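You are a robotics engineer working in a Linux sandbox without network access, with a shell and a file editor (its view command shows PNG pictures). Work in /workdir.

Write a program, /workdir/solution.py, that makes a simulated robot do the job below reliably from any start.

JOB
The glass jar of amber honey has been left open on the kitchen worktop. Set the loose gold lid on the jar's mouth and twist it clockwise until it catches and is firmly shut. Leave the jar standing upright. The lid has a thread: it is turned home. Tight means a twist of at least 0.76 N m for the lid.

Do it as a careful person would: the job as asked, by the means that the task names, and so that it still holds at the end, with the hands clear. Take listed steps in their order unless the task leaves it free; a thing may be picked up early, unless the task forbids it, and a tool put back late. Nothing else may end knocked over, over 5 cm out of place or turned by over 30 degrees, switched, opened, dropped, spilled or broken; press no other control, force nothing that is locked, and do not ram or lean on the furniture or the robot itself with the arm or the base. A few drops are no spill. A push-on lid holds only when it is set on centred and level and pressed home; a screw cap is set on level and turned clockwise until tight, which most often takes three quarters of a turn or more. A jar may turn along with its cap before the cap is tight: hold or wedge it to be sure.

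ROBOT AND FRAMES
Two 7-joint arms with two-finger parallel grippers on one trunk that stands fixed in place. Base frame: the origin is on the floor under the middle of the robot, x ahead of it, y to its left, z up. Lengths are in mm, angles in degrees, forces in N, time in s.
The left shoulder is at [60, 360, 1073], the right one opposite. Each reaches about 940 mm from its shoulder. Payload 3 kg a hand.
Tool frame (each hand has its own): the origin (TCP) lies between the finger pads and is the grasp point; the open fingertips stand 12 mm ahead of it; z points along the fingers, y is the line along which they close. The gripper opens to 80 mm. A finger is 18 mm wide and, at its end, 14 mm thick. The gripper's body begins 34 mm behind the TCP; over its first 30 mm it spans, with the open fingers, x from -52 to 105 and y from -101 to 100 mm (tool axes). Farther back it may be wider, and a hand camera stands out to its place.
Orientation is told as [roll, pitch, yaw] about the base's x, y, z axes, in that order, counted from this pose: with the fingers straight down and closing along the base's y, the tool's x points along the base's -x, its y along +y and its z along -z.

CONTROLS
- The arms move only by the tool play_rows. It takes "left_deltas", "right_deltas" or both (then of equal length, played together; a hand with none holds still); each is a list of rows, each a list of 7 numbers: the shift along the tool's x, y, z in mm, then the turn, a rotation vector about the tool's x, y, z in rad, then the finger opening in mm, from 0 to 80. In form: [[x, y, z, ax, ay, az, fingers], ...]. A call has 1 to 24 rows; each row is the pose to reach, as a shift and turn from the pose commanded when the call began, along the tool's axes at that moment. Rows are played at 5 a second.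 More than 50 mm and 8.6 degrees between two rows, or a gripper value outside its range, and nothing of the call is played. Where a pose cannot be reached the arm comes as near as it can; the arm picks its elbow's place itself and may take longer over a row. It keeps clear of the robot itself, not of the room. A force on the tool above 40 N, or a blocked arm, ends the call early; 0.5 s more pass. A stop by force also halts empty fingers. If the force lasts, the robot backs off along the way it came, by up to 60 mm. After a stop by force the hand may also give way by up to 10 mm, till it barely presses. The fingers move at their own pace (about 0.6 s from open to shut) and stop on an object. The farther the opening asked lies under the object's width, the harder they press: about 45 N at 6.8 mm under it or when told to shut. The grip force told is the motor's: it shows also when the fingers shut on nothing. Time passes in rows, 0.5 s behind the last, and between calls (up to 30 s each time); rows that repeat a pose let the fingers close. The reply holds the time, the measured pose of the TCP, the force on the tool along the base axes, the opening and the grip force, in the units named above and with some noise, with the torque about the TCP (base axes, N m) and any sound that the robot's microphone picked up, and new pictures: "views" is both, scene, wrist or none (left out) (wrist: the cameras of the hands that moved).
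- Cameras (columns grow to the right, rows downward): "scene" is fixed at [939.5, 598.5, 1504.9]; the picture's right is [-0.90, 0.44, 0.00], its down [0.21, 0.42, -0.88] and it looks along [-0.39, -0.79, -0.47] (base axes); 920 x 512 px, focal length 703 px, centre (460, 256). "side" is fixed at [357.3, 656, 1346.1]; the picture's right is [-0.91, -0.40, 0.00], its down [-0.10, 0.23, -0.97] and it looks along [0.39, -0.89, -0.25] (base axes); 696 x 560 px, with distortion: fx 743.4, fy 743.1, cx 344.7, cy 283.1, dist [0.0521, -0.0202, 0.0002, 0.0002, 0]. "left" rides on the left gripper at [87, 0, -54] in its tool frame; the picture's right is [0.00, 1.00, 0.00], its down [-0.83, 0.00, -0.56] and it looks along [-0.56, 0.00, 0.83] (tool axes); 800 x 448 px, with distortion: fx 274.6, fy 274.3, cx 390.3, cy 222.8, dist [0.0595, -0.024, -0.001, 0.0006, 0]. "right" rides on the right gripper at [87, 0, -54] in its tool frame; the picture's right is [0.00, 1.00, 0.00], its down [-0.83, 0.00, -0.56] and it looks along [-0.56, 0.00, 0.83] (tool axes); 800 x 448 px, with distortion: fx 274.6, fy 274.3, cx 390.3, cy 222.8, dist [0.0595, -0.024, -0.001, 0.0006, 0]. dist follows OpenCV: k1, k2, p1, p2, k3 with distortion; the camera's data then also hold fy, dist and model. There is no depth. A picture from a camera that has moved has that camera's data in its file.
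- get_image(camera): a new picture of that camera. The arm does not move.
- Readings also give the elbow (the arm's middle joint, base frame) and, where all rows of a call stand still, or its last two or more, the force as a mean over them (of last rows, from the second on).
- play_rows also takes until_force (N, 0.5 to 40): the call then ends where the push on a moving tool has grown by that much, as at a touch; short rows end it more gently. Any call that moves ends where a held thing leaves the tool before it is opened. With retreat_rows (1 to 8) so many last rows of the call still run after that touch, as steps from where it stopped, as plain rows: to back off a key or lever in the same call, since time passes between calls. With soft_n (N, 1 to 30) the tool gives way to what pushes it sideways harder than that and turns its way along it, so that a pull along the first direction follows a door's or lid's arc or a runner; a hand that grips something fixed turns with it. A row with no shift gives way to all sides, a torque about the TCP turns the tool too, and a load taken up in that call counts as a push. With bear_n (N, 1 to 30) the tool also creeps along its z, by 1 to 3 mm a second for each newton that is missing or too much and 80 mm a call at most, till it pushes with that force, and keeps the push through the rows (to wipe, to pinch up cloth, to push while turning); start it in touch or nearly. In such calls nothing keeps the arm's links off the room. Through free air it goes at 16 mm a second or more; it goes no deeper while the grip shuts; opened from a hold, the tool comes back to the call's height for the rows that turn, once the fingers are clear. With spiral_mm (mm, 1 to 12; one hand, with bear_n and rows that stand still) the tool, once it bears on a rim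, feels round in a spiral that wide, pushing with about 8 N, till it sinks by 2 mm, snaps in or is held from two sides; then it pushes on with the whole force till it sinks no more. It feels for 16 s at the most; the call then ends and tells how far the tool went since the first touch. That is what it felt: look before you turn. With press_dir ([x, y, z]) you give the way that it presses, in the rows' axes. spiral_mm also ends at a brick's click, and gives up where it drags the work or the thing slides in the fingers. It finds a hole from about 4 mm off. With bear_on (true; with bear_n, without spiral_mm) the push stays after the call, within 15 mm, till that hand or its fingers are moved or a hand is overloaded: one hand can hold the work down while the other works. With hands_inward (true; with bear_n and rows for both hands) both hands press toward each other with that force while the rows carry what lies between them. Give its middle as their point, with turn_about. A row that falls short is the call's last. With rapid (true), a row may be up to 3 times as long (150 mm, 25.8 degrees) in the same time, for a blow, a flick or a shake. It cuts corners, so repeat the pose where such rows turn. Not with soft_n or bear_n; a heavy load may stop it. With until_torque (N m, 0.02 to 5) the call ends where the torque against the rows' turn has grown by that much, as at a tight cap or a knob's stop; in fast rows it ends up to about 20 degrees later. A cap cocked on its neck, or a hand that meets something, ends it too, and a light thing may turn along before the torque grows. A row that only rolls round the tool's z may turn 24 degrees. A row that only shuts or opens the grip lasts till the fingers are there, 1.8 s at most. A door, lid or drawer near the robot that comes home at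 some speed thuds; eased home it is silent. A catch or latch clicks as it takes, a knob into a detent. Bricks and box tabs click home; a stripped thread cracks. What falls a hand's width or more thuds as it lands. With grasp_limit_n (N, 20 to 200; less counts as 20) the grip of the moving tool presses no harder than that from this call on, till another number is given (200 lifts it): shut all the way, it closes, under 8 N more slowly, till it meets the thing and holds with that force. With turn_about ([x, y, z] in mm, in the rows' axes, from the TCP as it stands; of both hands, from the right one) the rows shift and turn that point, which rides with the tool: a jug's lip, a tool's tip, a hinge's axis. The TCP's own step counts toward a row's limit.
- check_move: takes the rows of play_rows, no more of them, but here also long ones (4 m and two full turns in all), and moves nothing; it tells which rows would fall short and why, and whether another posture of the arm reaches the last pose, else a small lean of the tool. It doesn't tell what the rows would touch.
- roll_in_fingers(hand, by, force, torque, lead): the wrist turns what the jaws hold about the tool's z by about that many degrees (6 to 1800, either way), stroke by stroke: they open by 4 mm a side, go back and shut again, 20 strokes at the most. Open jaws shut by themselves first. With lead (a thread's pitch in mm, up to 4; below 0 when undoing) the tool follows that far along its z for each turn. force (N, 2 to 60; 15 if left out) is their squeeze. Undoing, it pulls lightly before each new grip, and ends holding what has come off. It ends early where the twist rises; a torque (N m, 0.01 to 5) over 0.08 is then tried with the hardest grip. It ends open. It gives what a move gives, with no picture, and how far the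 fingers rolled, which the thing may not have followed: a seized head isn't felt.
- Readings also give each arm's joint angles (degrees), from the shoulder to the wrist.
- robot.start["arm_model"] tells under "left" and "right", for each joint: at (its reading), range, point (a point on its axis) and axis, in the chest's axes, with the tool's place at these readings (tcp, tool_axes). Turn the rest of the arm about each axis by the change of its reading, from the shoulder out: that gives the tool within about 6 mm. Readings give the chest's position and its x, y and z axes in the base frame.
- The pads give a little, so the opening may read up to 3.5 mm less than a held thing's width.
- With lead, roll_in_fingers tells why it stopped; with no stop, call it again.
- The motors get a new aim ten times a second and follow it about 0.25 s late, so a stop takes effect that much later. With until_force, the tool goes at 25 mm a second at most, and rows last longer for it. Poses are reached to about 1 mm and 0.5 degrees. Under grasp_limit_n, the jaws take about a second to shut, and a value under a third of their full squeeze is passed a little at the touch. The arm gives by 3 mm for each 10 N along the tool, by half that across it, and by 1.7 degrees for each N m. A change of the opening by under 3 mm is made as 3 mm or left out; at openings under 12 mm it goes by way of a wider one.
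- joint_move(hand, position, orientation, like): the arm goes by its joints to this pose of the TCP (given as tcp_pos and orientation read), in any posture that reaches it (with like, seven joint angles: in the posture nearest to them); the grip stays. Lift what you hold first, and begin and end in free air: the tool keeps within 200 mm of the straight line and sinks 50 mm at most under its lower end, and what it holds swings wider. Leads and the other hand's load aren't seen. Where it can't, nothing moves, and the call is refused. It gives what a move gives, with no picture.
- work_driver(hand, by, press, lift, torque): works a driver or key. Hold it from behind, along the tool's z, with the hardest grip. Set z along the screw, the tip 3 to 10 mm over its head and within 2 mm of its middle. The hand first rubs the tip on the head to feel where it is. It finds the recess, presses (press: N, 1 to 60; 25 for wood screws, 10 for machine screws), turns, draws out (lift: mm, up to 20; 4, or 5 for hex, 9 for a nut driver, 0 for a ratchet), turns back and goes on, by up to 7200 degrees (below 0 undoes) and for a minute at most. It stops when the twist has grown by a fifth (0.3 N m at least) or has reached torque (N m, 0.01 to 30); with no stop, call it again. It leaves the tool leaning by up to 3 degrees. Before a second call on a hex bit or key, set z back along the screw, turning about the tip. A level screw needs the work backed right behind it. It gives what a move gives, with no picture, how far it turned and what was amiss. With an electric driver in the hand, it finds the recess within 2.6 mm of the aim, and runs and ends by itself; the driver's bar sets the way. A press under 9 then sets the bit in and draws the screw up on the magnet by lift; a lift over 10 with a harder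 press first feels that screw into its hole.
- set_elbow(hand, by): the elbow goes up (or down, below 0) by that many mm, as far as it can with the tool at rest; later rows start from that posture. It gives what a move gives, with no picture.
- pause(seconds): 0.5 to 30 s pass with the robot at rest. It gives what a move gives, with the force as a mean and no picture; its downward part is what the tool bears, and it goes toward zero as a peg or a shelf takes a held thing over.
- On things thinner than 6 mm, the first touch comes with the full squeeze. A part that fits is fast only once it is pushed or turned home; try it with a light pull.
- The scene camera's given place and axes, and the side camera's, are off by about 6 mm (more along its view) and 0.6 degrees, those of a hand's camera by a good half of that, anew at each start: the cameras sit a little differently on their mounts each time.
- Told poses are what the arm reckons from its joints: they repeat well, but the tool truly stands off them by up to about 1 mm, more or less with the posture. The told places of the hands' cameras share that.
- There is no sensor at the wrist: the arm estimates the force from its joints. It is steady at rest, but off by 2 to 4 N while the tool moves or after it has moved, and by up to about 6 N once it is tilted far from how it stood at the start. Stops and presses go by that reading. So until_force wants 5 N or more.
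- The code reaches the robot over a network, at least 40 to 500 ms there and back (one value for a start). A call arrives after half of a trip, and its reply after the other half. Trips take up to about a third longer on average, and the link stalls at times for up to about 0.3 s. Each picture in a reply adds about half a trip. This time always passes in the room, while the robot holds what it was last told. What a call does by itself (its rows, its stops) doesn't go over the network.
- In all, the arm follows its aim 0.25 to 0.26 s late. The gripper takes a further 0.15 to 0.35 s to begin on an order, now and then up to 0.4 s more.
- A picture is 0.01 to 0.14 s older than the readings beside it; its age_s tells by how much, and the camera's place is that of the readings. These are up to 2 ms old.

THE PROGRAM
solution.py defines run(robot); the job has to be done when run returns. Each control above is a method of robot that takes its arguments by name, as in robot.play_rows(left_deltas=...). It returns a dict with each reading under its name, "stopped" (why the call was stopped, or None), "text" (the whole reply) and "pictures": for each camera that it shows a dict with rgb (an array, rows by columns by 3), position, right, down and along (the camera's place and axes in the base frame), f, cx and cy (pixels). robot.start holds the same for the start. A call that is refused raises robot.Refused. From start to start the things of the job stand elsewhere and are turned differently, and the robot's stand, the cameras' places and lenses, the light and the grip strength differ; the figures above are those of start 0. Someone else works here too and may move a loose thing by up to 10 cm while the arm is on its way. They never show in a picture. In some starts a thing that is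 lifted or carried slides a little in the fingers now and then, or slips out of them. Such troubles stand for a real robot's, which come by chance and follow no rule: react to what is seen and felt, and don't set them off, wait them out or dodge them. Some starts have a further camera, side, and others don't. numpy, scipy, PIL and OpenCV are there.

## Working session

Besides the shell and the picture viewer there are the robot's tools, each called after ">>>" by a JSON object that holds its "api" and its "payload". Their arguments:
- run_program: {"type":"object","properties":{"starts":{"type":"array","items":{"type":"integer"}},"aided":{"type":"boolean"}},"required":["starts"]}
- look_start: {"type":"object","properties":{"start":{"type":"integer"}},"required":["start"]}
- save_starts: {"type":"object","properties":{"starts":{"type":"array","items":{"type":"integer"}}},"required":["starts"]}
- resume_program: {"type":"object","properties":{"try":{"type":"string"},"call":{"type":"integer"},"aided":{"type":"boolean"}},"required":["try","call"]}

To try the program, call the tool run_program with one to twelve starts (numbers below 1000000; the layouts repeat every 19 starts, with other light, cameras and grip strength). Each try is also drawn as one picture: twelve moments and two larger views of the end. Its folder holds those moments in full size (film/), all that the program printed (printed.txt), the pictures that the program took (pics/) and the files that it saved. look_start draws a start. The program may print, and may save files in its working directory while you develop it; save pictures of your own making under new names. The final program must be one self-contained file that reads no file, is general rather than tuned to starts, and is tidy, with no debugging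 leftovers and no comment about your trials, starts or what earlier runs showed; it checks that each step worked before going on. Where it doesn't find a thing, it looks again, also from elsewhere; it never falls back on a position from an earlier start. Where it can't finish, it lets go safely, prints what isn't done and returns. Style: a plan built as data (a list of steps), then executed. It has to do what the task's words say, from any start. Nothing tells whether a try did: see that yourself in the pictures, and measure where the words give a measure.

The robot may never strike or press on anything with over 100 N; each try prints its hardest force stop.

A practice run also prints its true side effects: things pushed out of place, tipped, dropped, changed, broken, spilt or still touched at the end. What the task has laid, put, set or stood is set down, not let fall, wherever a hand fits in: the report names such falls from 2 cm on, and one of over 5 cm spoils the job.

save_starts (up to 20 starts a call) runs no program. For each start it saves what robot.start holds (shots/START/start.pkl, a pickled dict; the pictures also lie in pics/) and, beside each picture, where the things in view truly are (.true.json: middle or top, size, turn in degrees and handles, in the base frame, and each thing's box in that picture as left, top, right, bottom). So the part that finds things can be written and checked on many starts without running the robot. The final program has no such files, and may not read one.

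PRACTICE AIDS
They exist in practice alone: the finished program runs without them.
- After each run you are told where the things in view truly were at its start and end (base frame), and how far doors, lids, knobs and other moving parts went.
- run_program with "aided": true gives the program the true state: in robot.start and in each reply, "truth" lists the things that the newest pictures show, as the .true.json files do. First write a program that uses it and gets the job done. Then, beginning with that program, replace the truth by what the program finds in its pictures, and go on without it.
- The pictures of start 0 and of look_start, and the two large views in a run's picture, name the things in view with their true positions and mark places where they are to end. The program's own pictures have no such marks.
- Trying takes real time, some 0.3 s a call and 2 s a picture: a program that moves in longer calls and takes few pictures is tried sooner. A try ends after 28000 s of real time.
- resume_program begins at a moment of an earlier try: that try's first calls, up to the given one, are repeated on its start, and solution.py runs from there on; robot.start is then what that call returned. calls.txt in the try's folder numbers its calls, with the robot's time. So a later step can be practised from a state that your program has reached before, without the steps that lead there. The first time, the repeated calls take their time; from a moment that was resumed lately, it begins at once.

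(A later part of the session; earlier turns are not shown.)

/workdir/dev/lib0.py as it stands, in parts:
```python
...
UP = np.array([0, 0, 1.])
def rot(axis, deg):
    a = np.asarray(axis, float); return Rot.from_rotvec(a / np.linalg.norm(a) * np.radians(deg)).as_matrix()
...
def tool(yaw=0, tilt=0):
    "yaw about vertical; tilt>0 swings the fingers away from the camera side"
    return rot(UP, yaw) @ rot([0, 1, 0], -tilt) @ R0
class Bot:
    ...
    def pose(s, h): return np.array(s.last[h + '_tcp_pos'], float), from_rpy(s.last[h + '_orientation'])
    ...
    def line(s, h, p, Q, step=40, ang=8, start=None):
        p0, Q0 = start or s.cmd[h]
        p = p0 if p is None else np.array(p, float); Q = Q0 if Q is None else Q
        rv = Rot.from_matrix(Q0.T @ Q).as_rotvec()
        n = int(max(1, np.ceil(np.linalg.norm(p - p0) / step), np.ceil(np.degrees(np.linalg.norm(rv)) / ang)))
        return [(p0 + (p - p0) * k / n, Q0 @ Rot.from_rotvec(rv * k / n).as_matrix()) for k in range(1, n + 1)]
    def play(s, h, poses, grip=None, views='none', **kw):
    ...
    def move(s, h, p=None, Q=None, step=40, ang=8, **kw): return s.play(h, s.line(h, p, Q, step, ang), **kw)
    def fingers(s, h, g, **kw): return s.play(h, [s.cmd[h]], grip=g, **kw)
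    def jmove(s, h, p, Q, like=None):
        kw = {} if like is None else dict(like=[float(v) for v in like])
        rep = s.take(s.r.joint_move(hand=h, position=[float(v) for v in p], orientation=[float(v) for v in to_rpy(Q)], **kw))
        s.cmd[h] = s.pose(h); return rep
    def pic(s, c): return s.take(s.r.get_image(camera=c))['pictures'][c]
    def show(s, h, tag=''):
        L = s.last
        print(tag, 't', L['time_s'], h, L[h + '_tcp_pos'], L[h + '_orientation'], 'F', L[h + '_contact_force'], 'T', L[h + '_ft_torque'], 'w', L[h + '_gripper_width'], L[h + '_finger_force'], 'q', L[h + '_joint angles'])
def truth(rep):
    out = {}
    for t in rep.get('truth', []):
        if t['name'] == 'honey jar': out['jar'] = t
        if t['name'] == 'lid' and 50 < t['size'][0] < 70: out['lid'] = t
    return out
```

View /workdir/dev/a.png

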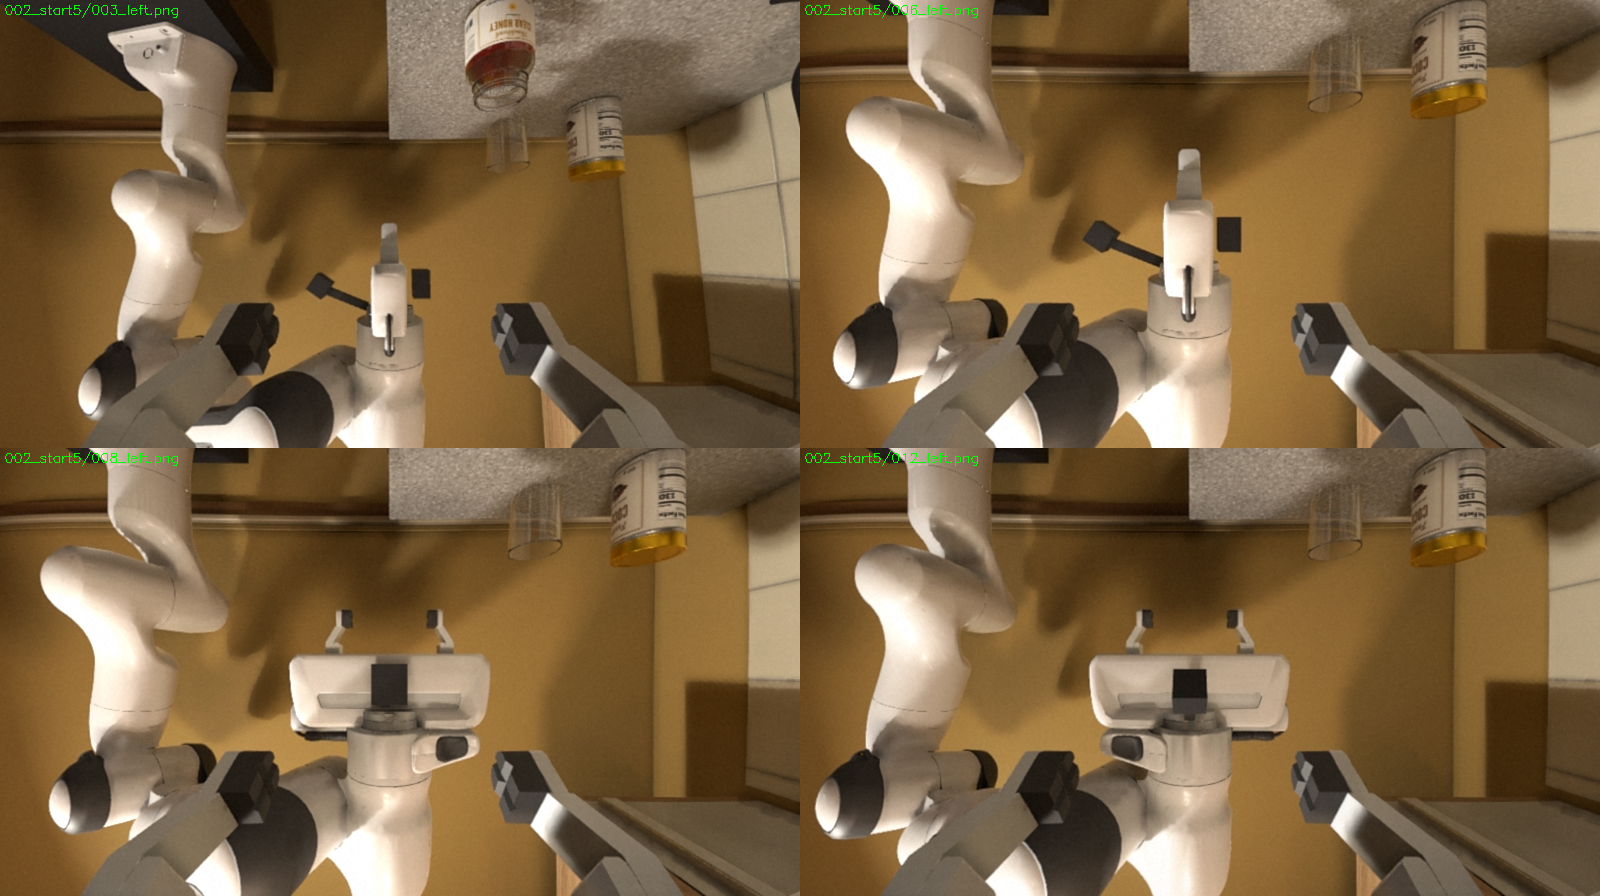

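View /workdir/dev/b.png

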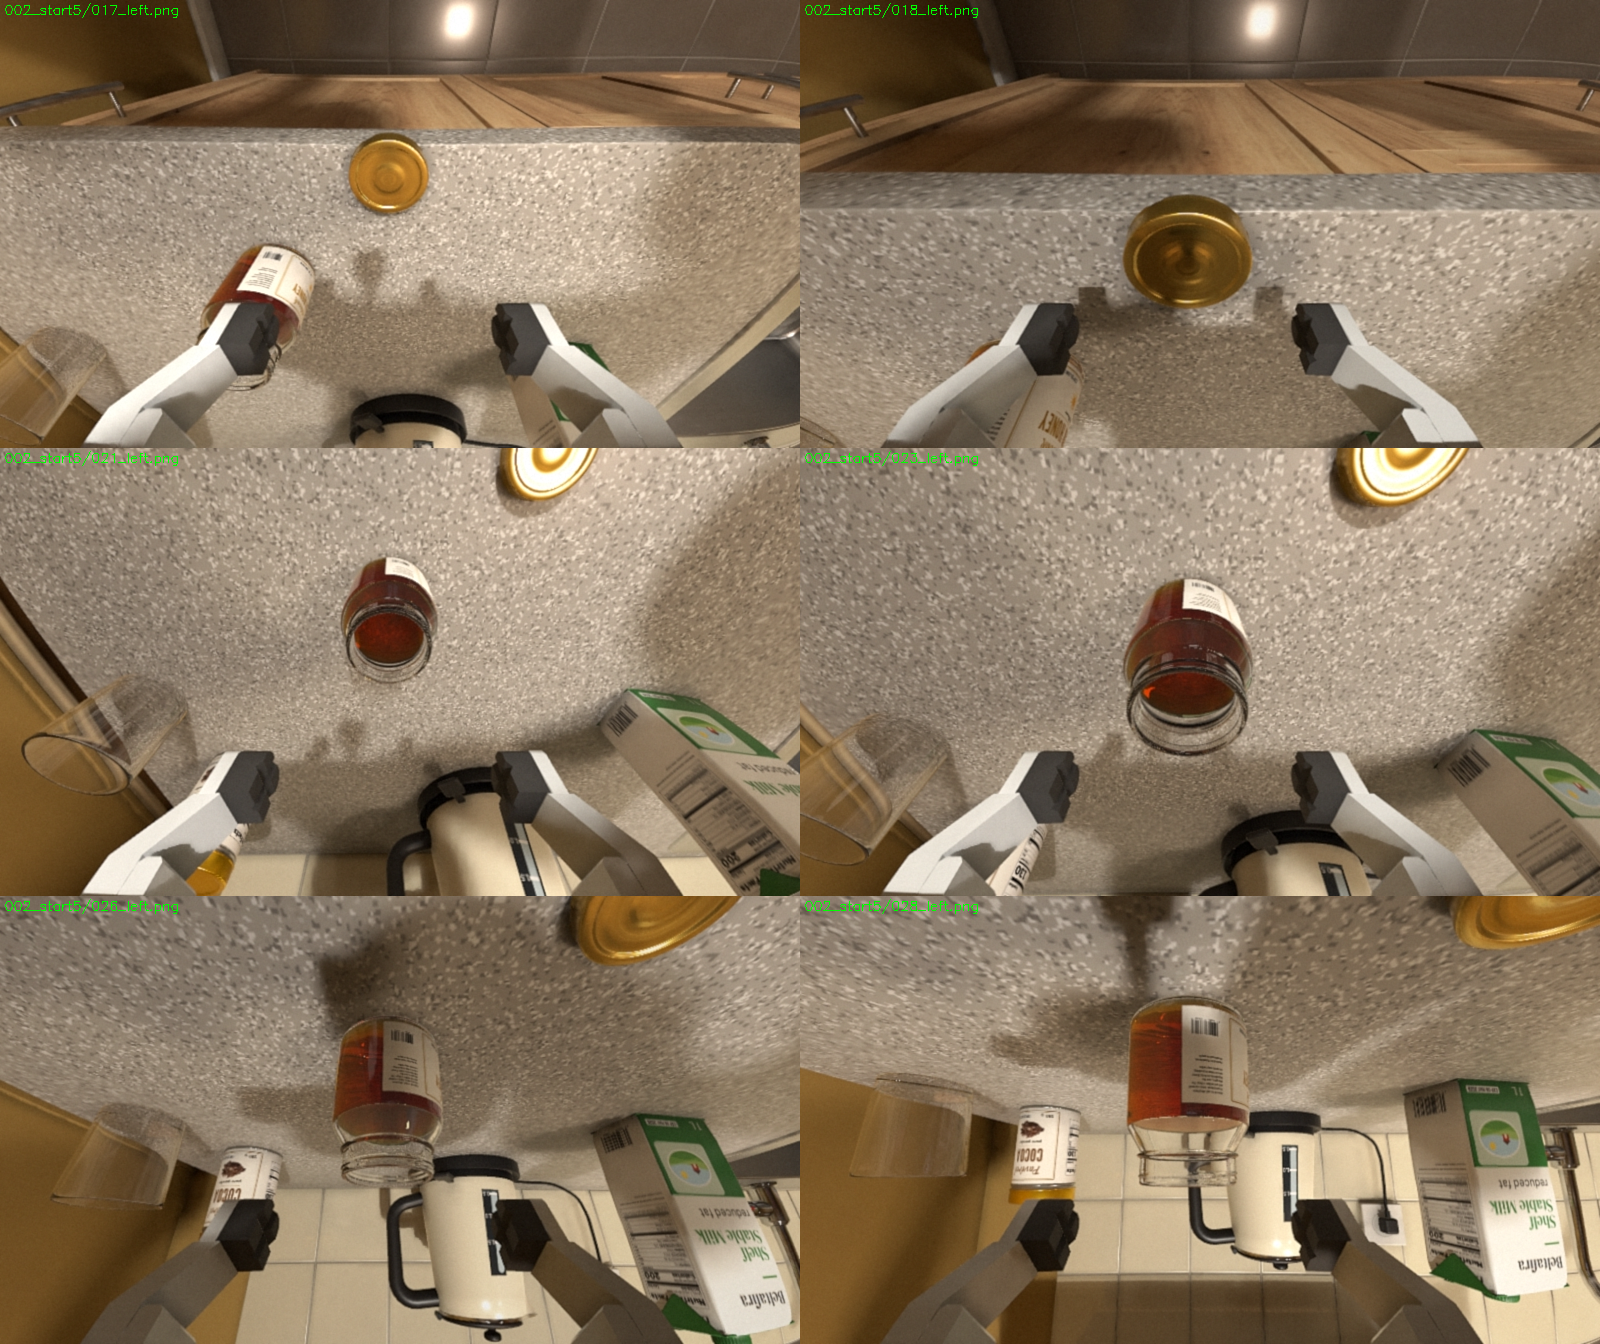

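```bash
cd /workdir/dev; cat > camutil.py <<'E'
import json,cv2,numpy as np
def load(path):
    c=json.load(open(path.replace('.png','.json')))
    for k in ('position','right','down','along'): c[k]=np.array(c[k])
    c['rgb']=cv2.imread(path)[:,:,::-1].copy(); return c
def project(c,P):
    P=np.asarray(P,float); d=P-c['position']; z=d@c['along']; x=d@c['right']/z; y=d@c['down']/z
    k1,k2,p1,p2,k3=c.get('dist',[0]*5); r2=x*x+y*y; g=1+k1*r2+k2*r2*r2+k3*r2**3
    xd=x*g+2*p1*x*y+p2*(r2+2*x*x); yd=y*g+p1*(r2+2*y*y)+2*p2*x*y
    return np.stack([c['f']*xd+c['cx'],c.get('fy',c['f'])*yd+c['cy']],-1)
def ortho(c,o,u,v,ur,vr,res=0.25):
    U,V=np.meshgrid(np.arange(*ur,res),np.arange(*vr,res))
    P=np.array(o,float)+U[...,None]*np.array(u,float)+V[...,None]*np.array(v,float)
    m=project(c,P).astype(np.float32)
    return cv2.remap(c['rgb'],m[...,0],m[...,1],cv2.INTER_CUBIC)[:,:,::-1].copy()
def grid(im,ur,vr,res,step=20):
    for x in range(int(np.ceil(ur[0]/step)*step),int(ur[1]),step):
        X=int((x-ur[0])/res); cv2.line(im,(X,0),(X,im.shape[0]),(0,255,0),1); cv2.putText(im,str(x),(X+2,12),0,0.4,(255,255,255),1)
    for y in range(int(np.ceil(vr[0]/step)*step),int(vr[1]),step):
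        Y=int((y-vr[0])/res); cv2.line(im,(0,Y),(im.shape[1],Y),(0,255,0),1); cv2.putText(im,str(y),(2,Y-2),0,0.4,(255,255,255),1)
    return im
E
python3 - <<'E'
from camutil import *
P='../runs/002_start5/pics/'
c=load(P+'006_left.png')
a=grid(ortho(c,[480,-150,1150],[-1,0,0],[0,0,-1],(-80,140),(-220,30),0.35),(-80,140),(-220,30),0.35)
c=load(P+'008_left.png')
b=grid(ortho(c,[480,-150,1150],[-1,0,0],[0,0,-1],(-130,130),(-220,30),0.35),(-130,130),(-220,30),0.35)
c=load(P+'028_left.png')
d=grid(ortho(c,[600,-65,910],[0,1,0],[0,0,1],(-45,45),(-15,110),0.175),(-45,45),(-15,110),0.175,10)
cv2.imwrite('a.png',np.hstack([a,b,d[:a.shape[0]]]))
E
```

```text
(no output)
```

View /workdir/dev/a.png

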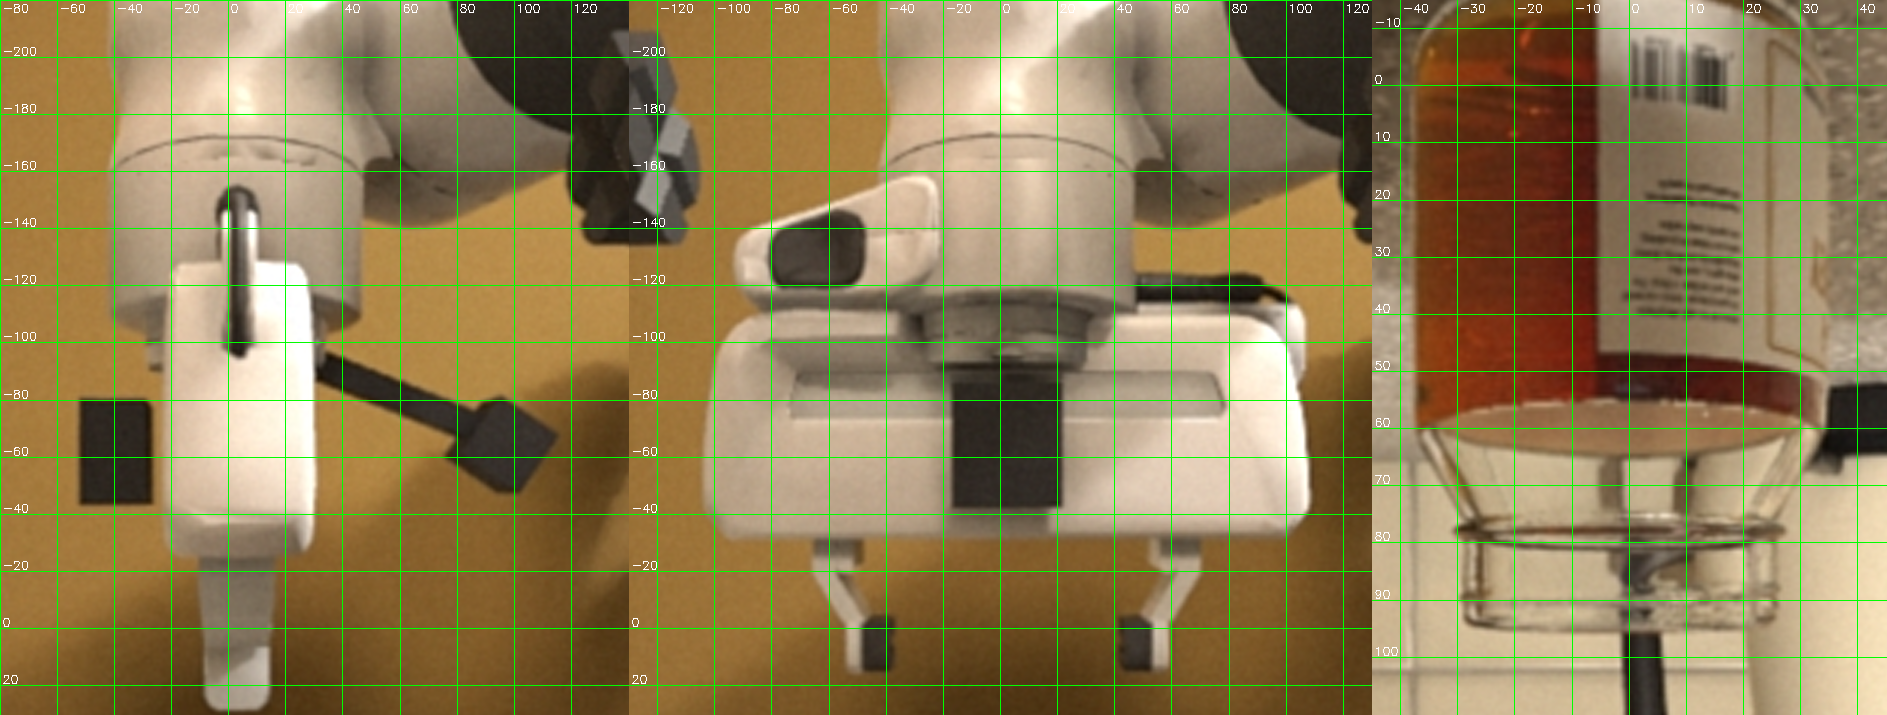

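```bash
cd /workdir/dev; cat > kin.py <<'E'
class Kin:
    def __init__(s, start, h):
        m = start['arm_model'][h]; C = np.array(start['chest axes'], float).T; c = np.array(start['chest position'], float)
        s.q0 = np.radians(m['at']); s.lim = np.radians(m['range'])
        s.pt = np.array(m['point']) @ C.T + c; s.ax = np.array(m['axis']) @ C.T; s.ax /= np.linalg.norm(s.ax, axis=1)[:, None]
        s.tcp = C @ np.array(m['tcp']) + c; s.Q = C @ np.array(m['tool_axes']).T
    def fk(s, q):
        R = np.eye(3); t = np.zeros(3); P = []; A = []
        for i in range(7):
            p = R @ s.pt[i] + t; a = R @ s.ax[i]; P.append(p); A.append(a)
            M = cv2.Rodrigues(a * (q[i] - s.q0[i]))[0]
            R = M @ R; t = M @ (t - p) + p
        return R @ s.tcp + t, R @ s.Q, np.array(P), np.array(A)
    def ik(s, p, Q, q, n=60, margin=np.radians(3)):
        q = np.array(q, float)
        for _ in range(n):
            x, R, P, A = s.fk(q)
            e = np.r_[(p - x) / 300, cv2.Rodrigues(Q @ R.T)[0].ravel()]
            if np.linalg.norm(e) < 1e-3: return q
            J = np.vstack([np.cross(A, x - P).T / 300, A.T])
            dq = J.T @ np.linalg.solve(J @ J.T + 1e-3 * np.eye(6), e)
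            q = np.clip(q + dq * min(1, 0.4 / abs(dq).max()), s.lim[:, 0] + margin, s.lim[:, 1] - margin)
        return None
def side(az, pitch):
    "fingers toward azimuth az, camera up, pitched down"
    return tool(az - 180, -(90 - pitch))
E
cat > t1.py <<'E'
exec(open('lib0.py').read()); exec(open('kin.py').read())
st=pickle.load(open('../shots/0/start.pkl','rb'))
K=Kin(st,'right'); print(side(90,10))
rng=np.random.default_rng(0)
for jar in ([570,-40],[720,-40]):
  for az in (30,50,70,90,110):
    sols=[]
    for k in range(60):
        q=K.ik(np.array([*jar,958.]),side(az,8),rng.uniform(K.lim[:,0],K.lim[:,1]),100)
        if q is None: continue
        x,R,P,A=K.fk(q)
        m=np.degrees(np.minimum(q-K.lim[:,0],K.lim[:,1]-q)).min()
        if q[1]<0 and abs(q[0])>1.5: continue
        if abs(q[0])>2 or P[3][1]<-420: continue
        sols.append((m,np.degrees(q),P[3],P[4]))
    sols.sort(key=lambda s:-s[0])
    print(jar,az,len(sols))
    for s in sols[:4]: print('    ',round(s[0]),s[1].round(),'elbow',s[2].round(),'wrist',s[3].round())
E
python3 t1.py
```

```text
[[-0.    1.   -0.  ]
 [ 0.17  0.    0.98]
 [ 0.98  0.   -0.17]]
[570, -40] 30 0
[570, -40] 50 8
     15 [-36.  29.  62. 135. 149.  43.  -7.] elbow [ 252. -410. 1332.] wrist [ 454. -195. 1073.]
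     15 [-23.  20.  49. 136. 149.  48.   2.] elbow [ 231. -365. 1351.] wrist [ 444. -186. 1074.]
     13 [  6.  14.  20. 137. 151.  53.  10.] elbow [ 206. -315. 1362.] wrist [ 434. -178. 1073.]
     13 [ 14.  13.  13. 137. 151.  54.  12.] elbow [ 202. -306. 1362.] wrist [ 432. -176. 1072.]
[570, -40] 70 8
     43 [-27.  25.  49. 131. 116.  49.  18.] elbow [ 250. -387. 1337.] wrist [ 478. -212. 1070.]
     41 [ 27.  16.  -7. 133. 123.  65.  27.] elbow [ 214. -293. 1353.] wrist [ 467. -209. 1065.]
     41 [ 28.  16.  -8. 133. 123.  65.  27.] elbow [ 213. -292. 1353.] wrist [ 466. -209. 1065.]
     36 [ 62.  21. -42. 134. 128.  74.  32.] elbow [ 190. -235. 1345.] wrist [ 459. -207. 1061.]
[570, -40] 90 6
     50 [-20.  28.  38. 124.  89.  61.  33.] elbow [ 270. -382. 1322.] wrist [ 522. -235. 1060.]
     50 [-19.  27.  37. 124.  89.  62.  33.] elbow [ 269. -379. 1323.] wrist [ 522. -235. 1060.]
     49 [ 65.  35. -54. 125. 114.  97.  39.] elbow [ 215. -188. 1304.] wrist [ 515. -236. 1055.]
     21 [ 84.  68. -77. 129. 143. 122.  56.] elbow [ 171.  -71. 1176.] wrist [ 497. -238. 1036.]
[570, -40] 110 6
     64 [ 17.  31.  -5. 110.  81.  90.  38.] elbow [ 285. -299. 1302.] wrist [ 586. -242. 1055.]
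     63 [ 41.  36. -34. 110.  92. 103.  38.] elbow [ 270. -234. 1289.] wrist [ 586. -242. 1056.]
     56 [ 55.  43. -50. 110. 100. 112.  38.] elbow [ 259. -188. 1266.] wrist [ 585. -242. 1055.]
     49 [ 61.  50. -59. 111. 107. 119.  40.] elbow [ 252. -159. 1245.] wrist [ 584. -243. 1054.]
[720, -40] 30 0
[720, -40] 50 9
     30 [-19.  41.  45. 105. 134.  33.   6.] elbow [ 318. -385. 1272.] wrist [ 589. -182. 1073.]
     28 [ -1.  33.  25. 107. 136.  41.  16.] elbow [ 297. -330. 1296.] wrist [ 577. -172. 1070.]
     27 [  3.  32.  20. 108. 137.  42.  18.] elbow [ 293. -320. 1299.] wrist [ 575. -171. 1070.]
     21 [ 38.  32. -19. 110. 143.  53.  31.] elbow [ 259. -237. 1301.] wrist [ 560. -160. 1061.]
[720, -40] 70 11
     60 [ -5.  37.  25. 103. 104.  50.  35.] elbow [ 313. -348. 1279.] wrist [ 606. -206. 1058.]
     58 [-15.  41.  38. 103.  99.  44.  33.] elbow [ 322. -378. 1267.] wrist [ 608. -206. 1060.]
     57 [-16.  42.  39. 103.  99.  43.  33.] elbow [ 323. -380. 1266.] wrist [ 608. -207. 1060.]
     56 [-18.  43.  42. 102.  97.  42.  33.] elbow [ 325. -388. 1262.] wrist [ 608. -207. 1060.]
[720, -40] 90 7
     57 [12. 42.  0. 91. 92. 76. 47.] elbow [ 328. -305. 1251.] wrist [ 656. -237. 1046.]
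     57 [10. 42.  2. 91. 91. 75. 47.] elbow [ 329. -310. 1251.] wrist [ 656. -237. 1046.]
     57 [16. 42. -5. 91. 95. 78. 47.] elbow [ 325. -293. 1251.] wrist [ 656. -237. 1046.]
     52 [ 37.  47. -33.  92. 110.  91.  49.] elbow [ 311. -228. 1236.] wrist [ 653. -237. 1044.]
[720, -40] 110 12
     44 [ 7. 55.  4. 70. 75. 93. 55.] elbow [ 363. -317. 1187.] wrist [ 720. -251. 1037.]
     44 [ 6. 55.  6. 70. 73. 92. 55.] elbow [ 364. -320. 1187.] wrist [ 720. -251. 1037.]
     44 [ 3. 55. 11. 70. 70. 90. 55.] elbow [ 365. -329. 1186.] wrist [ 720. -251. 1036.]
     39 [-12.  60.  35.  71.  51.  80.  60.] elbow [ 371. -377. 1171.] wrist [ 717. -253. 1031.]
```

```bash
cd /workdir/dev; cat > e2.py <<'E'
def extra(rep):
    keep = [l for l in rep['text'].split('\n') if not any(l.startswith(k) for k in ('time_s','left_','right_','chest','left joints','right joints'))]
    if keep: print('   TEXT', keep)
    for k, t in truth(rep).items(): print('   ', k, t['centre'], t['yaw'], t['tilt'], t['foot_top_z'])
def run(robot):
    b = Bot(robot)
    T = truth(robot.start); jar = np.array(T['jar']['centre']); lid = np.array(T['lid']['centre'])
    AZ = 85; Qh = side(AZ, 8); z = Qh[:, 2]
    hold = np.array([jar[0], jar[1], 910 + 50.]) - 5 * z
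    b.move('right', hold - 70 * z + [0, 0, 200], Qh); b.show('right')
    b.move('right', hold - 70 * z, Qh); b.show('right'); b.pic('right')
    b.move('right', hold, Qh, step=15); b.show('right')
    r = b.fingers('right', 0, views='both'); b.show('right', 'held'); extra(r)
    Ql = tool(AZ - 180 + 45, 22)
    b.move('left', [lid[0], lid[1], 1100], Ql)
    b.move('left', [lid[0], lid[1], 960], Ql, views='wrist')
    b.move('left', [lid[0], lid[1], 926], Ql, step=10); b.show('left')
    r = b.fingers('left', 0, views='wrist'); b.show('left', 'lid'); extra(r)
    b.move('left', [lid[0], lid[1], 1050], Ql)
    r = b.move('left', [jar[0], jar[1], 1040], Ql, views='both'); b.show('left', 'above'); extra(r); b.pic('right')
    r = b.move('left', [jar[0], jar[1], 1016], Ql, views='both'); b.show('left', 'above'); extra(r); b.pic('right')
    rows = b.rows('left', [(np.array([jar[0], jar[1], 1001.]), tool(AZ - 180 + a, 22)) for a in range(45, -90, -8)])
    print(robot.check_move(left_deltas=rows)['text'])
    r = b.move('left', [jar[0], jar[1], 990], Ql, step=3, until_force=6, views='both'); b.show('left', 'touch'); extra(r)
    for s in range(7):
        p = b.pose('left')[0]
        for a in range(45, -45, -30):
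            poses = b.line('left', b.cmd['left'][0], tool(AZ - 180 + a - 30, 22))
            Q = b.cmd['left'][1]
            r = b.play('left', poses, bear_n=8, press_dir=[float(v) for v in Q.T @ -UP], until_torque=1.0, views='wrist'); b.show('left', f'turn {s} {a}'); extra(r)
            print('    right', r['right_contact_force'], r['right_ft_torque'])
            if r['stopped']: break
        stop = r['stopped']
        r = b.fingers('left', 76, views='both'); extra(r)
        if stop: break
        b.move('left', None, Ql)
        r = b.fingers('left', 0); b.show('left', 'regrip')
    r = b.move('left', b.pose('left')[0] + [0, 40, 80], views='both'); extra(r); b.pic('right')
    b.fingers('right', 80)
    r = b.move('right', hold - 70 * z, views='both'); extra(r)
E
cat lib0.py kin.py e2.py > ../solution.py
```

```text
(no output)
```

>>> {"api": "run_program", "payload": {"starts": [18], "aided": true}}

```text
start 18: the program ran to its end; ended at 64 s after 36 calls; force stops 0; side effects: none; picture: runs/003_start18/film.png
truly, at the start (base frame, mm): honey jar middle [626.0, -100.0, 958.0], turned 106.0 degrees; lid middle [738.0, 230.0, 1111.0], turned -100.0 degrees; shelf stable milk carton middle [738.0, 230.0, 1011.0], turned -100.0 degrees; lid middle [531.0, 40.0, 917.0], turned 90.0 degrees; wall cupboard light button middle [833.0, 400.0, 1406.0], slid to -0.0 (shut 0.0, open 2.0); lid middle [879.0, -270.0, 1030.0], turned -80.0 degrees; tumbler middle [751.0, -330.0, 956.0], turned 90.0 degrees; kettle lid middle [928.0, 65.0, 1125.0], turned to -0.0 degrees (shut 0.0, open 82.0); cocoa tin middle [879.0, -270.0, 973.0], turned -80.0 degrees
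truly, at the end (base frame, mm): honey jar middle [628.0, -99.0, 958.0], turned 98.0 degrees; lid middle [628.0, -99.0, 1003.0], turned -177.0 degrees; tumbler middle [751.0, -330.0, 956.0], turned 90.0 degrees; kettle switch middle [831.0, 13.0, 948.0], turned to 0.0 degrees (shut 0.0, open 14.0); cocoa tin middle [879.0, -270.0, 973.0], turned -80.0 degrees; lid middle [879.0, -270.0, 1030.0], turned -80.0 degrees; lid middle [738.0, 230.0, 1111.0], turned -100.0 degrees; shelf stable milk carton middle [738.0, 230.0, 1011.0], turned -100.0 degrees; kettle lid middle [928.0, 65.0, 1125.0], turned to -0.0 degrees (shut 0.0, open 82.0); kettle middle [928.0, 37.0, 1024.0], turned -90.0 degrees; kettle base middle [928.0, 68.0, 921.0], turned -90.0 degrees
truly, parts that move: wall cupboard light button slides from 0 (shut) to 2 (open) mm: -0 at the start, -0 to -0 on the way, -0 at the end; kettle lid turns from 0 (shut) to 82 (open) degrees: -0 at the start, -0 to -0 on the way, -0 at the end; kettle switch turns from 0 (shut) to 14 (open) degrees: 0 at the start, 0 to 0 on the way, 0 at the end; kitchen unit cupboard door turns from 0 (shut) to 94 (open) degrees: 0 at the start, 0 to 0 on the way, 0 at the end
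0.9, -3.2] [0.22, -0.05, 0.33]
turn 1 15 t 42.3 left [625.0, -100.9, 1010.3] [0.2, -21.9, -110.1] F [-3.4, 0.4, 9.3] T [-0.06, -0.08, -0.11] w 57.8 42.6 q [10.9, 36.3, 31.2, 84.2, 3.8, 57.3, -76.0]
    jar [626.0, -100.0, 958.0] 106.0 0 [910.0, 1006.0]
    lid [626.0, -100.0, 1004.0] -60.0 0 [997.0, 1011.0]
    right [5.1, -1.7, -2.3] [0.05, -0.04, 0.36]
turn 1 -15 t 44.1 left [624.8, -100.4, 1010.1] [0.1, -22.1, -140.0] F [-2.2, 0.3, 8.9] T [0.03, -0.16, -0.06] w 57.8 42.1 q [11.9, 45.7, 34.6, 68.0, -2.3, 76.5, -100.8]
    jar [626.0, -99.0, 958.0] 106.0 0 [910.0, 1006.0]
    lid [626.0, -99.0, 1004.0] -90.0 0 [996.0, 1011.0]
    right [4.8, -1.2, -1.8] [0.13, -0.08, 0.39]
    jar [626.0, -100.0, 958.0] 106.0 0 [910.0, 1006.0]
    lid [626.0, -100.0, 1003.0] -90.0 0 [996.0, 1010.0]
regrip t 51.3 left [625.8, -100.3, 1006.9] [-0.1, -21.6, -50.4] F [0.2, 0.9, 0.0] T [-0.27, 0.08, -0.15] w 58.5 42.8 q [26.8, 26.3, 13.2, 99.5, -1.9, 33.7, -11.4]
turn 2 45 t 52.9 left [625.5, -100.6, 1006.5] [-0.1, -21.7, -80.4] F [0.1, 1.7, 8.2] T [-0.13, 0.24, -0.12] w 58.5 42.8 q [15.4, 30.1, 25.2, 94.6, 4.2, 42.2, -47.2]
    jar [626.0, -100.0, 958.0] 106.0 0 [910.0, 1006.0]
    lid [626.0, -100.0, 1003.0] -121.0 0 [996.0, 1010.0]
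    right [3.1, -1.2, -2.2] [0.05, -0.15, 0.47]
turn 2 15 t 54.7 left [625.3, -100.6, 1006.3] [-0.2, -21.8, -109.7] F [-1.5, 0.2, 6.8] T [-0.04, 0.03, -0.12] w 58.5 42.6 q [10.3, 36.8, 32.0, 84.3, 3.0, 57.2, -75.3]
    jar [626.0, -100.0, 958.0] 106.0 0 [910.0, 1006.0]
    lid [626.0, -100.0, 1003.0] -150.0 0 [996.0, 1010.0]
    right [4.6, -2.4, -1.8] [0.11, -0.05, 0.51]
STOPPED stopped in row 4 (left hand): the torque grew by the amount asked; the commanded pose is now the measured one
turn 2 -15 t 57.0 left [626.7, -99.1, 1006.1] [0.0, -22.2, -137.9] F [0.4, 1.4, 0.7] T [-0.12, -0.09, -0.04] w 58.8 43.1 q [11.0, 45.6, 35.3, 69.2, -2.6, 74.9, -98.9]
   TEXT ['stopped in row 4 (left hand): the torque grew by the amount asked; the commanded pose is now the measured one']
    jar [627.0, -98.0, 958.0] 98.0 0 [910.0, 1006.0]
    lid [627.0, -98.0, 1003.0] -177.0 0 [996.0, 1010.0]
    right [2.6, -1.7, -3.3] [0.08, -0.03, 0.41]
    jar [627.0, -98.0, 958.0] 98.0 0 [910.0, 1006.0]
    lid [627.0, -98.0, 1003.0] -177.0 0 [996.0, 1010.0]
    jar [628.0, -99.0, 958.0] 98.0 0 [910.0, 1006.0]
    lid [628.0, -99.0, 1003.0] -177.0 0 [996.0, 1010.0]
    jar [628.0, -99.0, 958.0] 98.0 0 [910.0, 1006.0]
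    lid [628.0, -99.0, 1003.0] -177.0 0 [996.0, 1010.0]
```

```bash
cd /workdir/runs/003_start18; head -60 printed.txt | cut -c1-260; cat calls.txt | tr '\n' ';'
```

```text
 t 3.7 right [619.3, -174.2, 1169.8] [-2.0, 82.0, -96.9] F [2.9, -1.4, -1.4] T [-0.04, -0.16, 0.4] w 79.9 0.0 q [-1.2, 3.3, 0.6, 119.5, 85.5, 82.1, 58.1]
 t 5.6 right [619.0, -173.9, 970.6] [0.5, 82.2, -94.6] F [2.3, -1.7, -1.7] T [0.08, -0.03, 0.51] w 79.9 0.1 q [-1.7, 22.8, 1.3, 121.4, 88.8, 80.6, 36.1]
 t 7.9 right [625.8, -104.9, 960.9] [-0.4, 82.1, -95.5] F [0.9, -1.6, -2.8] T [0.18, -0.1, 0.35] w 79.9 0.1 q [2.8, 25.4, 5.2, 118.8, 94.3, 74.4, 35.9]
held t 9.8 right [625.8, -105.1, 960.9] [-0.3, 82.0, -95.4] F [1.0, -1.6, -3.2] T [0.23, -0.11, 0.33] w 68.7 43.3 q [2.8, 25.4, 5.2, 118.9, 94.3, 74.4, 35.9]
    jar [626.0, -100.0, 958.0] 106.0 0 [910.0, 1006.0]
    lid [531.0, 40.0, 917.0] 90.0 0 [910.0, 924.0]
 t 15.8 left [531.0, 39.7, 925.7] [-0.2, -22.0, -49.9] F [0.7, 1.7, 1.7] T [-0.26, 0.17, -0.22] w 79.9 0.2 q [22.5, 10.8, 12.6, 136.8, 17.3, 12.0, -31.7]
lid t 17.8 left [531.1, 39.7, 926.0] [-0.2, -22.0, -49.9] F [0.9, 1.2, 1.7] T [-0.22, 0.18, -0.2] w 58.5 43.3 q [22.5, 10.8, 12.6, 136.8, 17.3, 12.0, -31.7]
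    jar [626.0, -100.0, 958.0] 106.0 0 [910.0, 1006.0]
    lid [531.0, 40.0, 917.0] 90.0 0 [910.0, 924.0]
above t 21.4 left [625.9, -100.6, 1040.4] [0.1, -22.0, -50.0] F [-0.5, -0.7, 1.3] T [-0.12, 0.03, 0.01] w 58.5 43.3 q [28.3, 23.8, 11.6, 98.0, -0.5, 37.0, -11.5]
    jar [626.0, -100.0, 958.0] 106.0 0 [910.0, 1006.0]
    lid [626.0, -100.0, 1032.0] 90.0 0 [1025.0, 1039.0]
above t 23.3 left [626.0, -100.7, 1016.2] [0.1, -22.1, -50.0] F [0.5, 0.3, 0.2] T [-0.08, -0.01, -0.11] w 58.5 43.0 q [28.4, 25.4, 11.5, 99.4, -0.8, 34.0, -11.6]
    jar [626.0, -100.0, 958.0] 106.0 0 [910.0, 1006.0]
    lid [627.0, -100.0, 1008.0] 90.0 0 [1001.0, 1015.0]
every row is in reach
STOPPED stopped in row 3 (left hand): the force on the tool changed by as much as was asked; the commanded pose now lies on the row's line, as far along as the tool got
touch t 25.8 left [625.8, -100.7, 1013.9] [0.1, -22.0, -50.0] F [-0.8, -1.5, 1.7] T [0.15, -0.02, -0.06] w 58.5 43.0 q [28.4, 25.5, 11.5, 99.5, -0.8, 33.8, -11.5]
   TEXT ["stopped in row 3 (left hand): the force on the tool changed by as much as was asked; the commanded pose now lies on the row's line, as far along as the tool got"]
    jar [626.0, -100.0, 958.0] 106.0 0 [910.0, 1006.0]
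    lid [626.0, -100.0, 1005.0] 90.0 0 [998.0, 1013.0]
turn 0 45 t 27.7 left [625.6, -100.9, 1013.7] [0.1, -22.1, -80.1] F [-0.2, 2.9, 9.8] T [0.01, 0.35, -0.17] w 58.5 43.3 q [16.9, 29.1, 23.4, 94.6, 5.9, 42.2, -47.9]
    jar [626.0, -100.0, 958.0] 106.0 0 [910.0, 1006.0]
    lid [626.0, -100.0, 1005.0] 60.0 0 [998.0, 1012.0]
    right [3.7, -2.3, -2.6] [0.13, -0.1, 0.43]
turn 0 15 t 29.5 left [625.0, -100.8, 1013.6] [0.2, -22.3, -110.2] F [1.0, 0.1, 7.7] T [0.06, 0.24, -0.14] w 58.5 43.0 q [11.4, 35.8, 30.4, 84.1, 4.9, 57.7, -76.7]
    jar [626.0, -100.0, 958.0] 106.0 0 [910.0, 1006.0]
    lid [626.0, -100.0, 1005.0] 30.0 0 [998.0, 1012.0]
    right [2.6, -1.5, -2.0] [-0.13, -0.21, 0.22]
turn 0 -15 t 31.3 left [625.1, -100.6, 1013.4] [-0.1, -22.1, -139.9] F [-1.6, 0.5, 5.7] T [-0.01, -0.05, 0.01] w 58.5 42.7 q [12.7, 45.5, 33.6, 67.2, -1.6, 77.2, -100.9]
    jar [626.0, -100.0, 958.0] 106.0 0 [910.0, 1006.0]
    lid [626.0, -100.0, 1005.0] 0.0 0 [997.0, 1012.0]
    right [3.7, 0.2, -3.5] [0.26, -0.04, 0.29]
    jar [626.0, -100.0, 958.0] 106.0 0 [910.0, 1006.0]
    lid [626.0, -100.0, 1004.0] 0.0 0 [997.0, 1011.0]
regrip t 38.8 left [625.7, -100.6, 1010.6] [0.0, -21.8, -50.0] F [-0.1, -0.9, 2.2] T [-0.07, 0.06, -0.13] w 57.8 43.4 q [27.6, 25.9, 12.4, 99.5, -1.5, 33.7, -11.2]
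turn 1 45 t 40.4 left [625.3, -100.9, 1010.5] [0.0, -21.9, -79.7] F [0.2, -0.6, 7.9] T [0.05, 0.28, -0.24] w 57.8 42.6 q [16.3, 29.5, 24.2, 94.8, 4.9, 41.9, -46.9]
    jar [626.0, -100.0, 958.0] 106.0 0 [910.0, 1006.0]
    lid [626.0, -100.0, 1004.0] -30.0 0 [997.0, 1011.0]
    right [3.8, -0.9, -3.2] [0.22, -0.05, 0.33]
turn 1 15 t 42.3 left [625.0, -100.9, 1010.3] [0.2, -21.9, -110.1] F [-3.4, 0.4, 9.3] T [-0.06, -0.08, -0.11] w 57.8 42.6 q [10.9, 36.3, 31.2, 84.2, 3.8, 57.3, -76.0]
    jar [626.0, -100.0, 958.0] 106.0 0 [910.0, 1006.0]
    lid [626.0, -100.0, 1004.0] -60.0 0 [997.0, 1011.0]
    right [5.1, -1.7, -2.3] [0.05, -0.04, 0.36]
turn 1 -15 t 44.1 left [624.8, -100.4, 1010.1] [0.1, -22.1, -140.0] F [-2.2, 0.3, 8.9] T [0.03, -0.16, -0.06] w 57.8 42.1 q [11.9, 45.7, 34.6, 68.0, -2.3, 76.5, -100.8]
    jar [626.0, -99.0, 958.0] 106.0 0 [910.0, 1006.0]
    lid [626.0, -99.0, 1004.0] -90.0 0 [996.0, 1011.0]
    right [4.8, -1.2, -1.8] [0.13, -0.08, 0.39]
    jar [626.0, -100.0, 958.0] 106.0 0 [910.0, 1006.0]
    lid [626.0, -100.0, 1003.0] -90.0 0 [996.0, 1010.0]
regrip t 51.3 left [625.8, -100.3, 1006.9] [-0.1, -21.6, -50.4] F [0.2, 0.9, 0.0] T [-0.27, 0.08, -0.15] w 58.5 42.8 q [26.8, 26.3, 13.2, 99.5, -1.9, 33.7, -11.4]
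turn 2 45 t 52.9 left [625.5, -100.6, 1006.5] [-0.1, -21.7, -80.4] F [0.1, 1.7, 8.2] T [-0.13, 0.24, -0.12] w 58.5 42.8 q [15.4, 30.1, 25.2, 94.6, 4.2, 42.2, -47.2]
    jar [626.0, -100.0, 958.0] 106.0 0 [910.0, 1006.0]
    lid [626.0, -100.0, 1003.0] -121.0 0 [996.0, 1010.0]
    right [3.1, -1.2, -2.2] [0.05, -0.15, 0.47]
turn 2 15 t 54.7 left [625.3, -100.6, 1006.3] [-0.2, -21.8, -109.7] F [-1.5, 0.2, 6.8] T [-0.04, 0.03, -0.12] w 58.5 42.6 q [10.3, 36.8, 32.0, 84.3, 3.0, 57.2, -75.3]
    jar [626.0, -100.0, 958.0] 106.0 0 [910.0, 1006.0]
    lid [626.0, -100.0, 1003.0] -150.0 0 [996.0, 1010.0]
    right [4.6, -2.4, -1.8] [0.11, -0.05, 0.51]
1 3.7 s play_rows;2 5.6 s play_rows;3 5.9 s get_image;4 7.9 s play_rows;5 9.8 s play_rows;6 12.4 s play_rows;7 14.0 s play_rows;8 15.8 s play_rows;9 17.8 s play_rows;10 19.6 s play_rows;11 21.4 s play_rows;12 22.1 s get_image;13 23.3 s play_rows;14 23.9 s get_image;15 24.4 s check_move;16 25.8 s play_rows;17 27.7 s play_rows;18 29.5 s play_rows;19 31.3 s play_rows;20 33.3 s play_rows;21 36.9 s play_rows;22 38.8 s play_rows;23 40.4 s play_rows;24 42.3 s play_rows;25 44.1 s play_rows;26 45.9 s play_rows;27 49.5 s play_rows;28 51.3 s play_rows;29 52.9 s play_rows;30 54.7 s play_rows;31 57.0 s play_rows;32 58.6 s play_rows;33 60.4 s play_rows;34 61.2 s get_image;35 62.8 s play_rows;36 64.0 s play_rows;
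```

View /workdir/runs/003_start18/film.png

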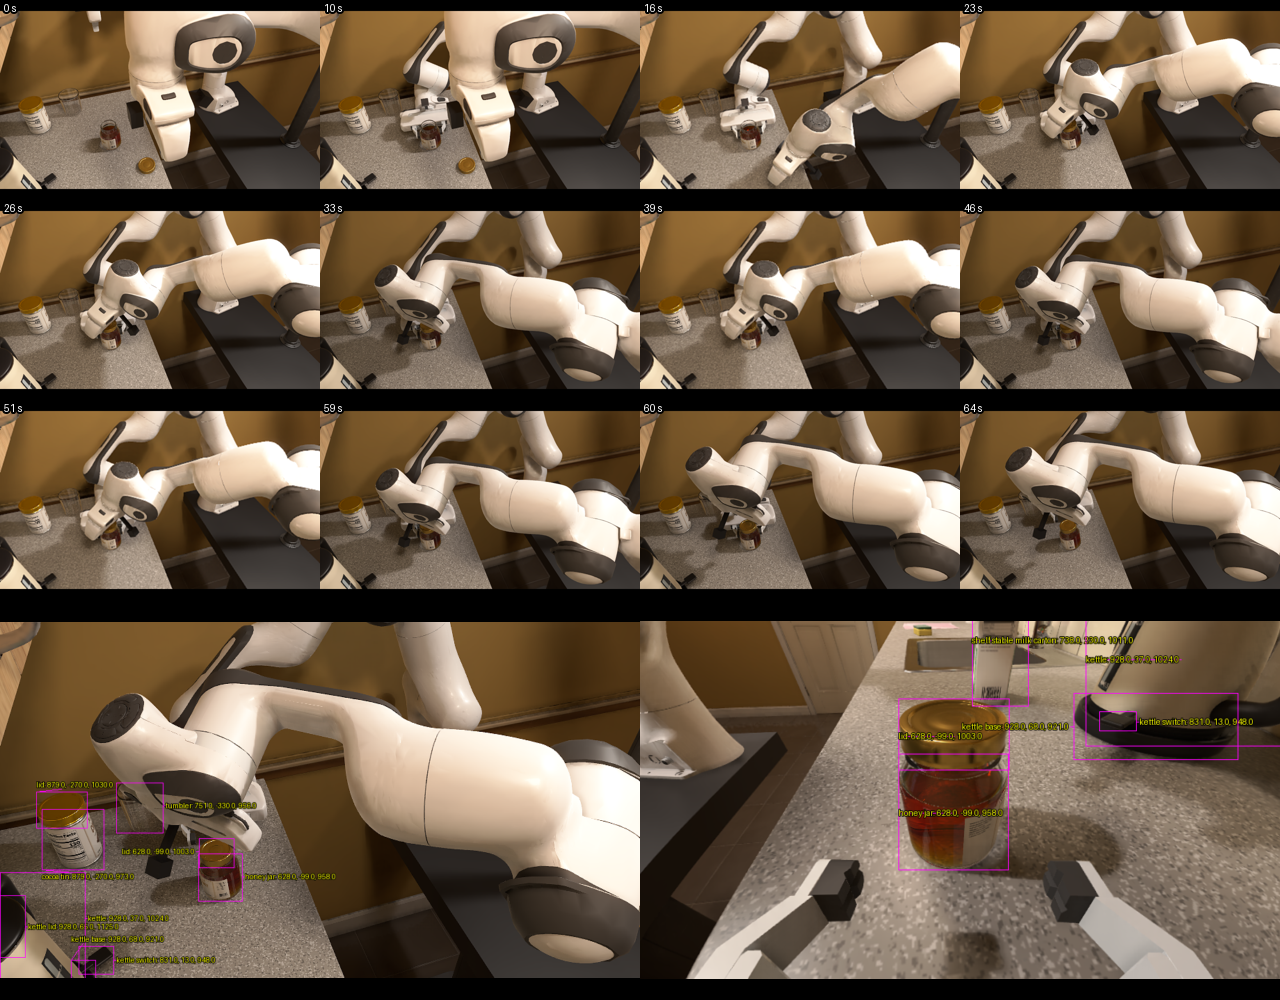

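```bash
cd /workdir/dev; cat >> lib0.py <<'E'
def extra(rep):
    keep = [l for l in rep['text'].split('\n') if not any(l.startswith(k) for k in ('time_s','left_','right_','chest','left joints','right joints'))]
    if keep: print('   TEXT', keep)
    print('      ', *[(k, t['centre'], t['yaw'], t['tilt']) for k, t in truth(rep).items()])
E
cat > e3.py <<'E'
def run(robot):
    b = Bot(robot); b.grip = {'left': 0, 'right': 0}
    p, Q = b.pose('left'); p = p - [0, 0, 2.5]; b.cmd['left'] = (p, Q)
    for a in [4, 8] + list(range(10, 50, 2)):
        r = b.play('left', [(p, rot(UP, -a) @ Q)] * 3, views='wrist')
        print(a, 'yaw', r['left_orientation'][2], 'F', r['left_contact_force'], 'T', r['left_ft_torque'], '| R', r['right_contact_force'], r['right_ft_torque'], r['left_gripper_width'], r['right_gripper_width']); extra(r)
    for k in range(3):
        r = robot.pause(seconds=1); print('T', r['left_ft_torque'], r['right_ft_torque'])
    r = b.fingers('left', 76); print('T', r['left_ft_torque'], r['right_ft_torque'])
    r = robot.pause(seconds=1); print('T', r['left_ft_torque'], r['right_ft_torque'])
E
cat lib0.py kin.py e3.py > ../solution.py
```

```text
(no output)
```

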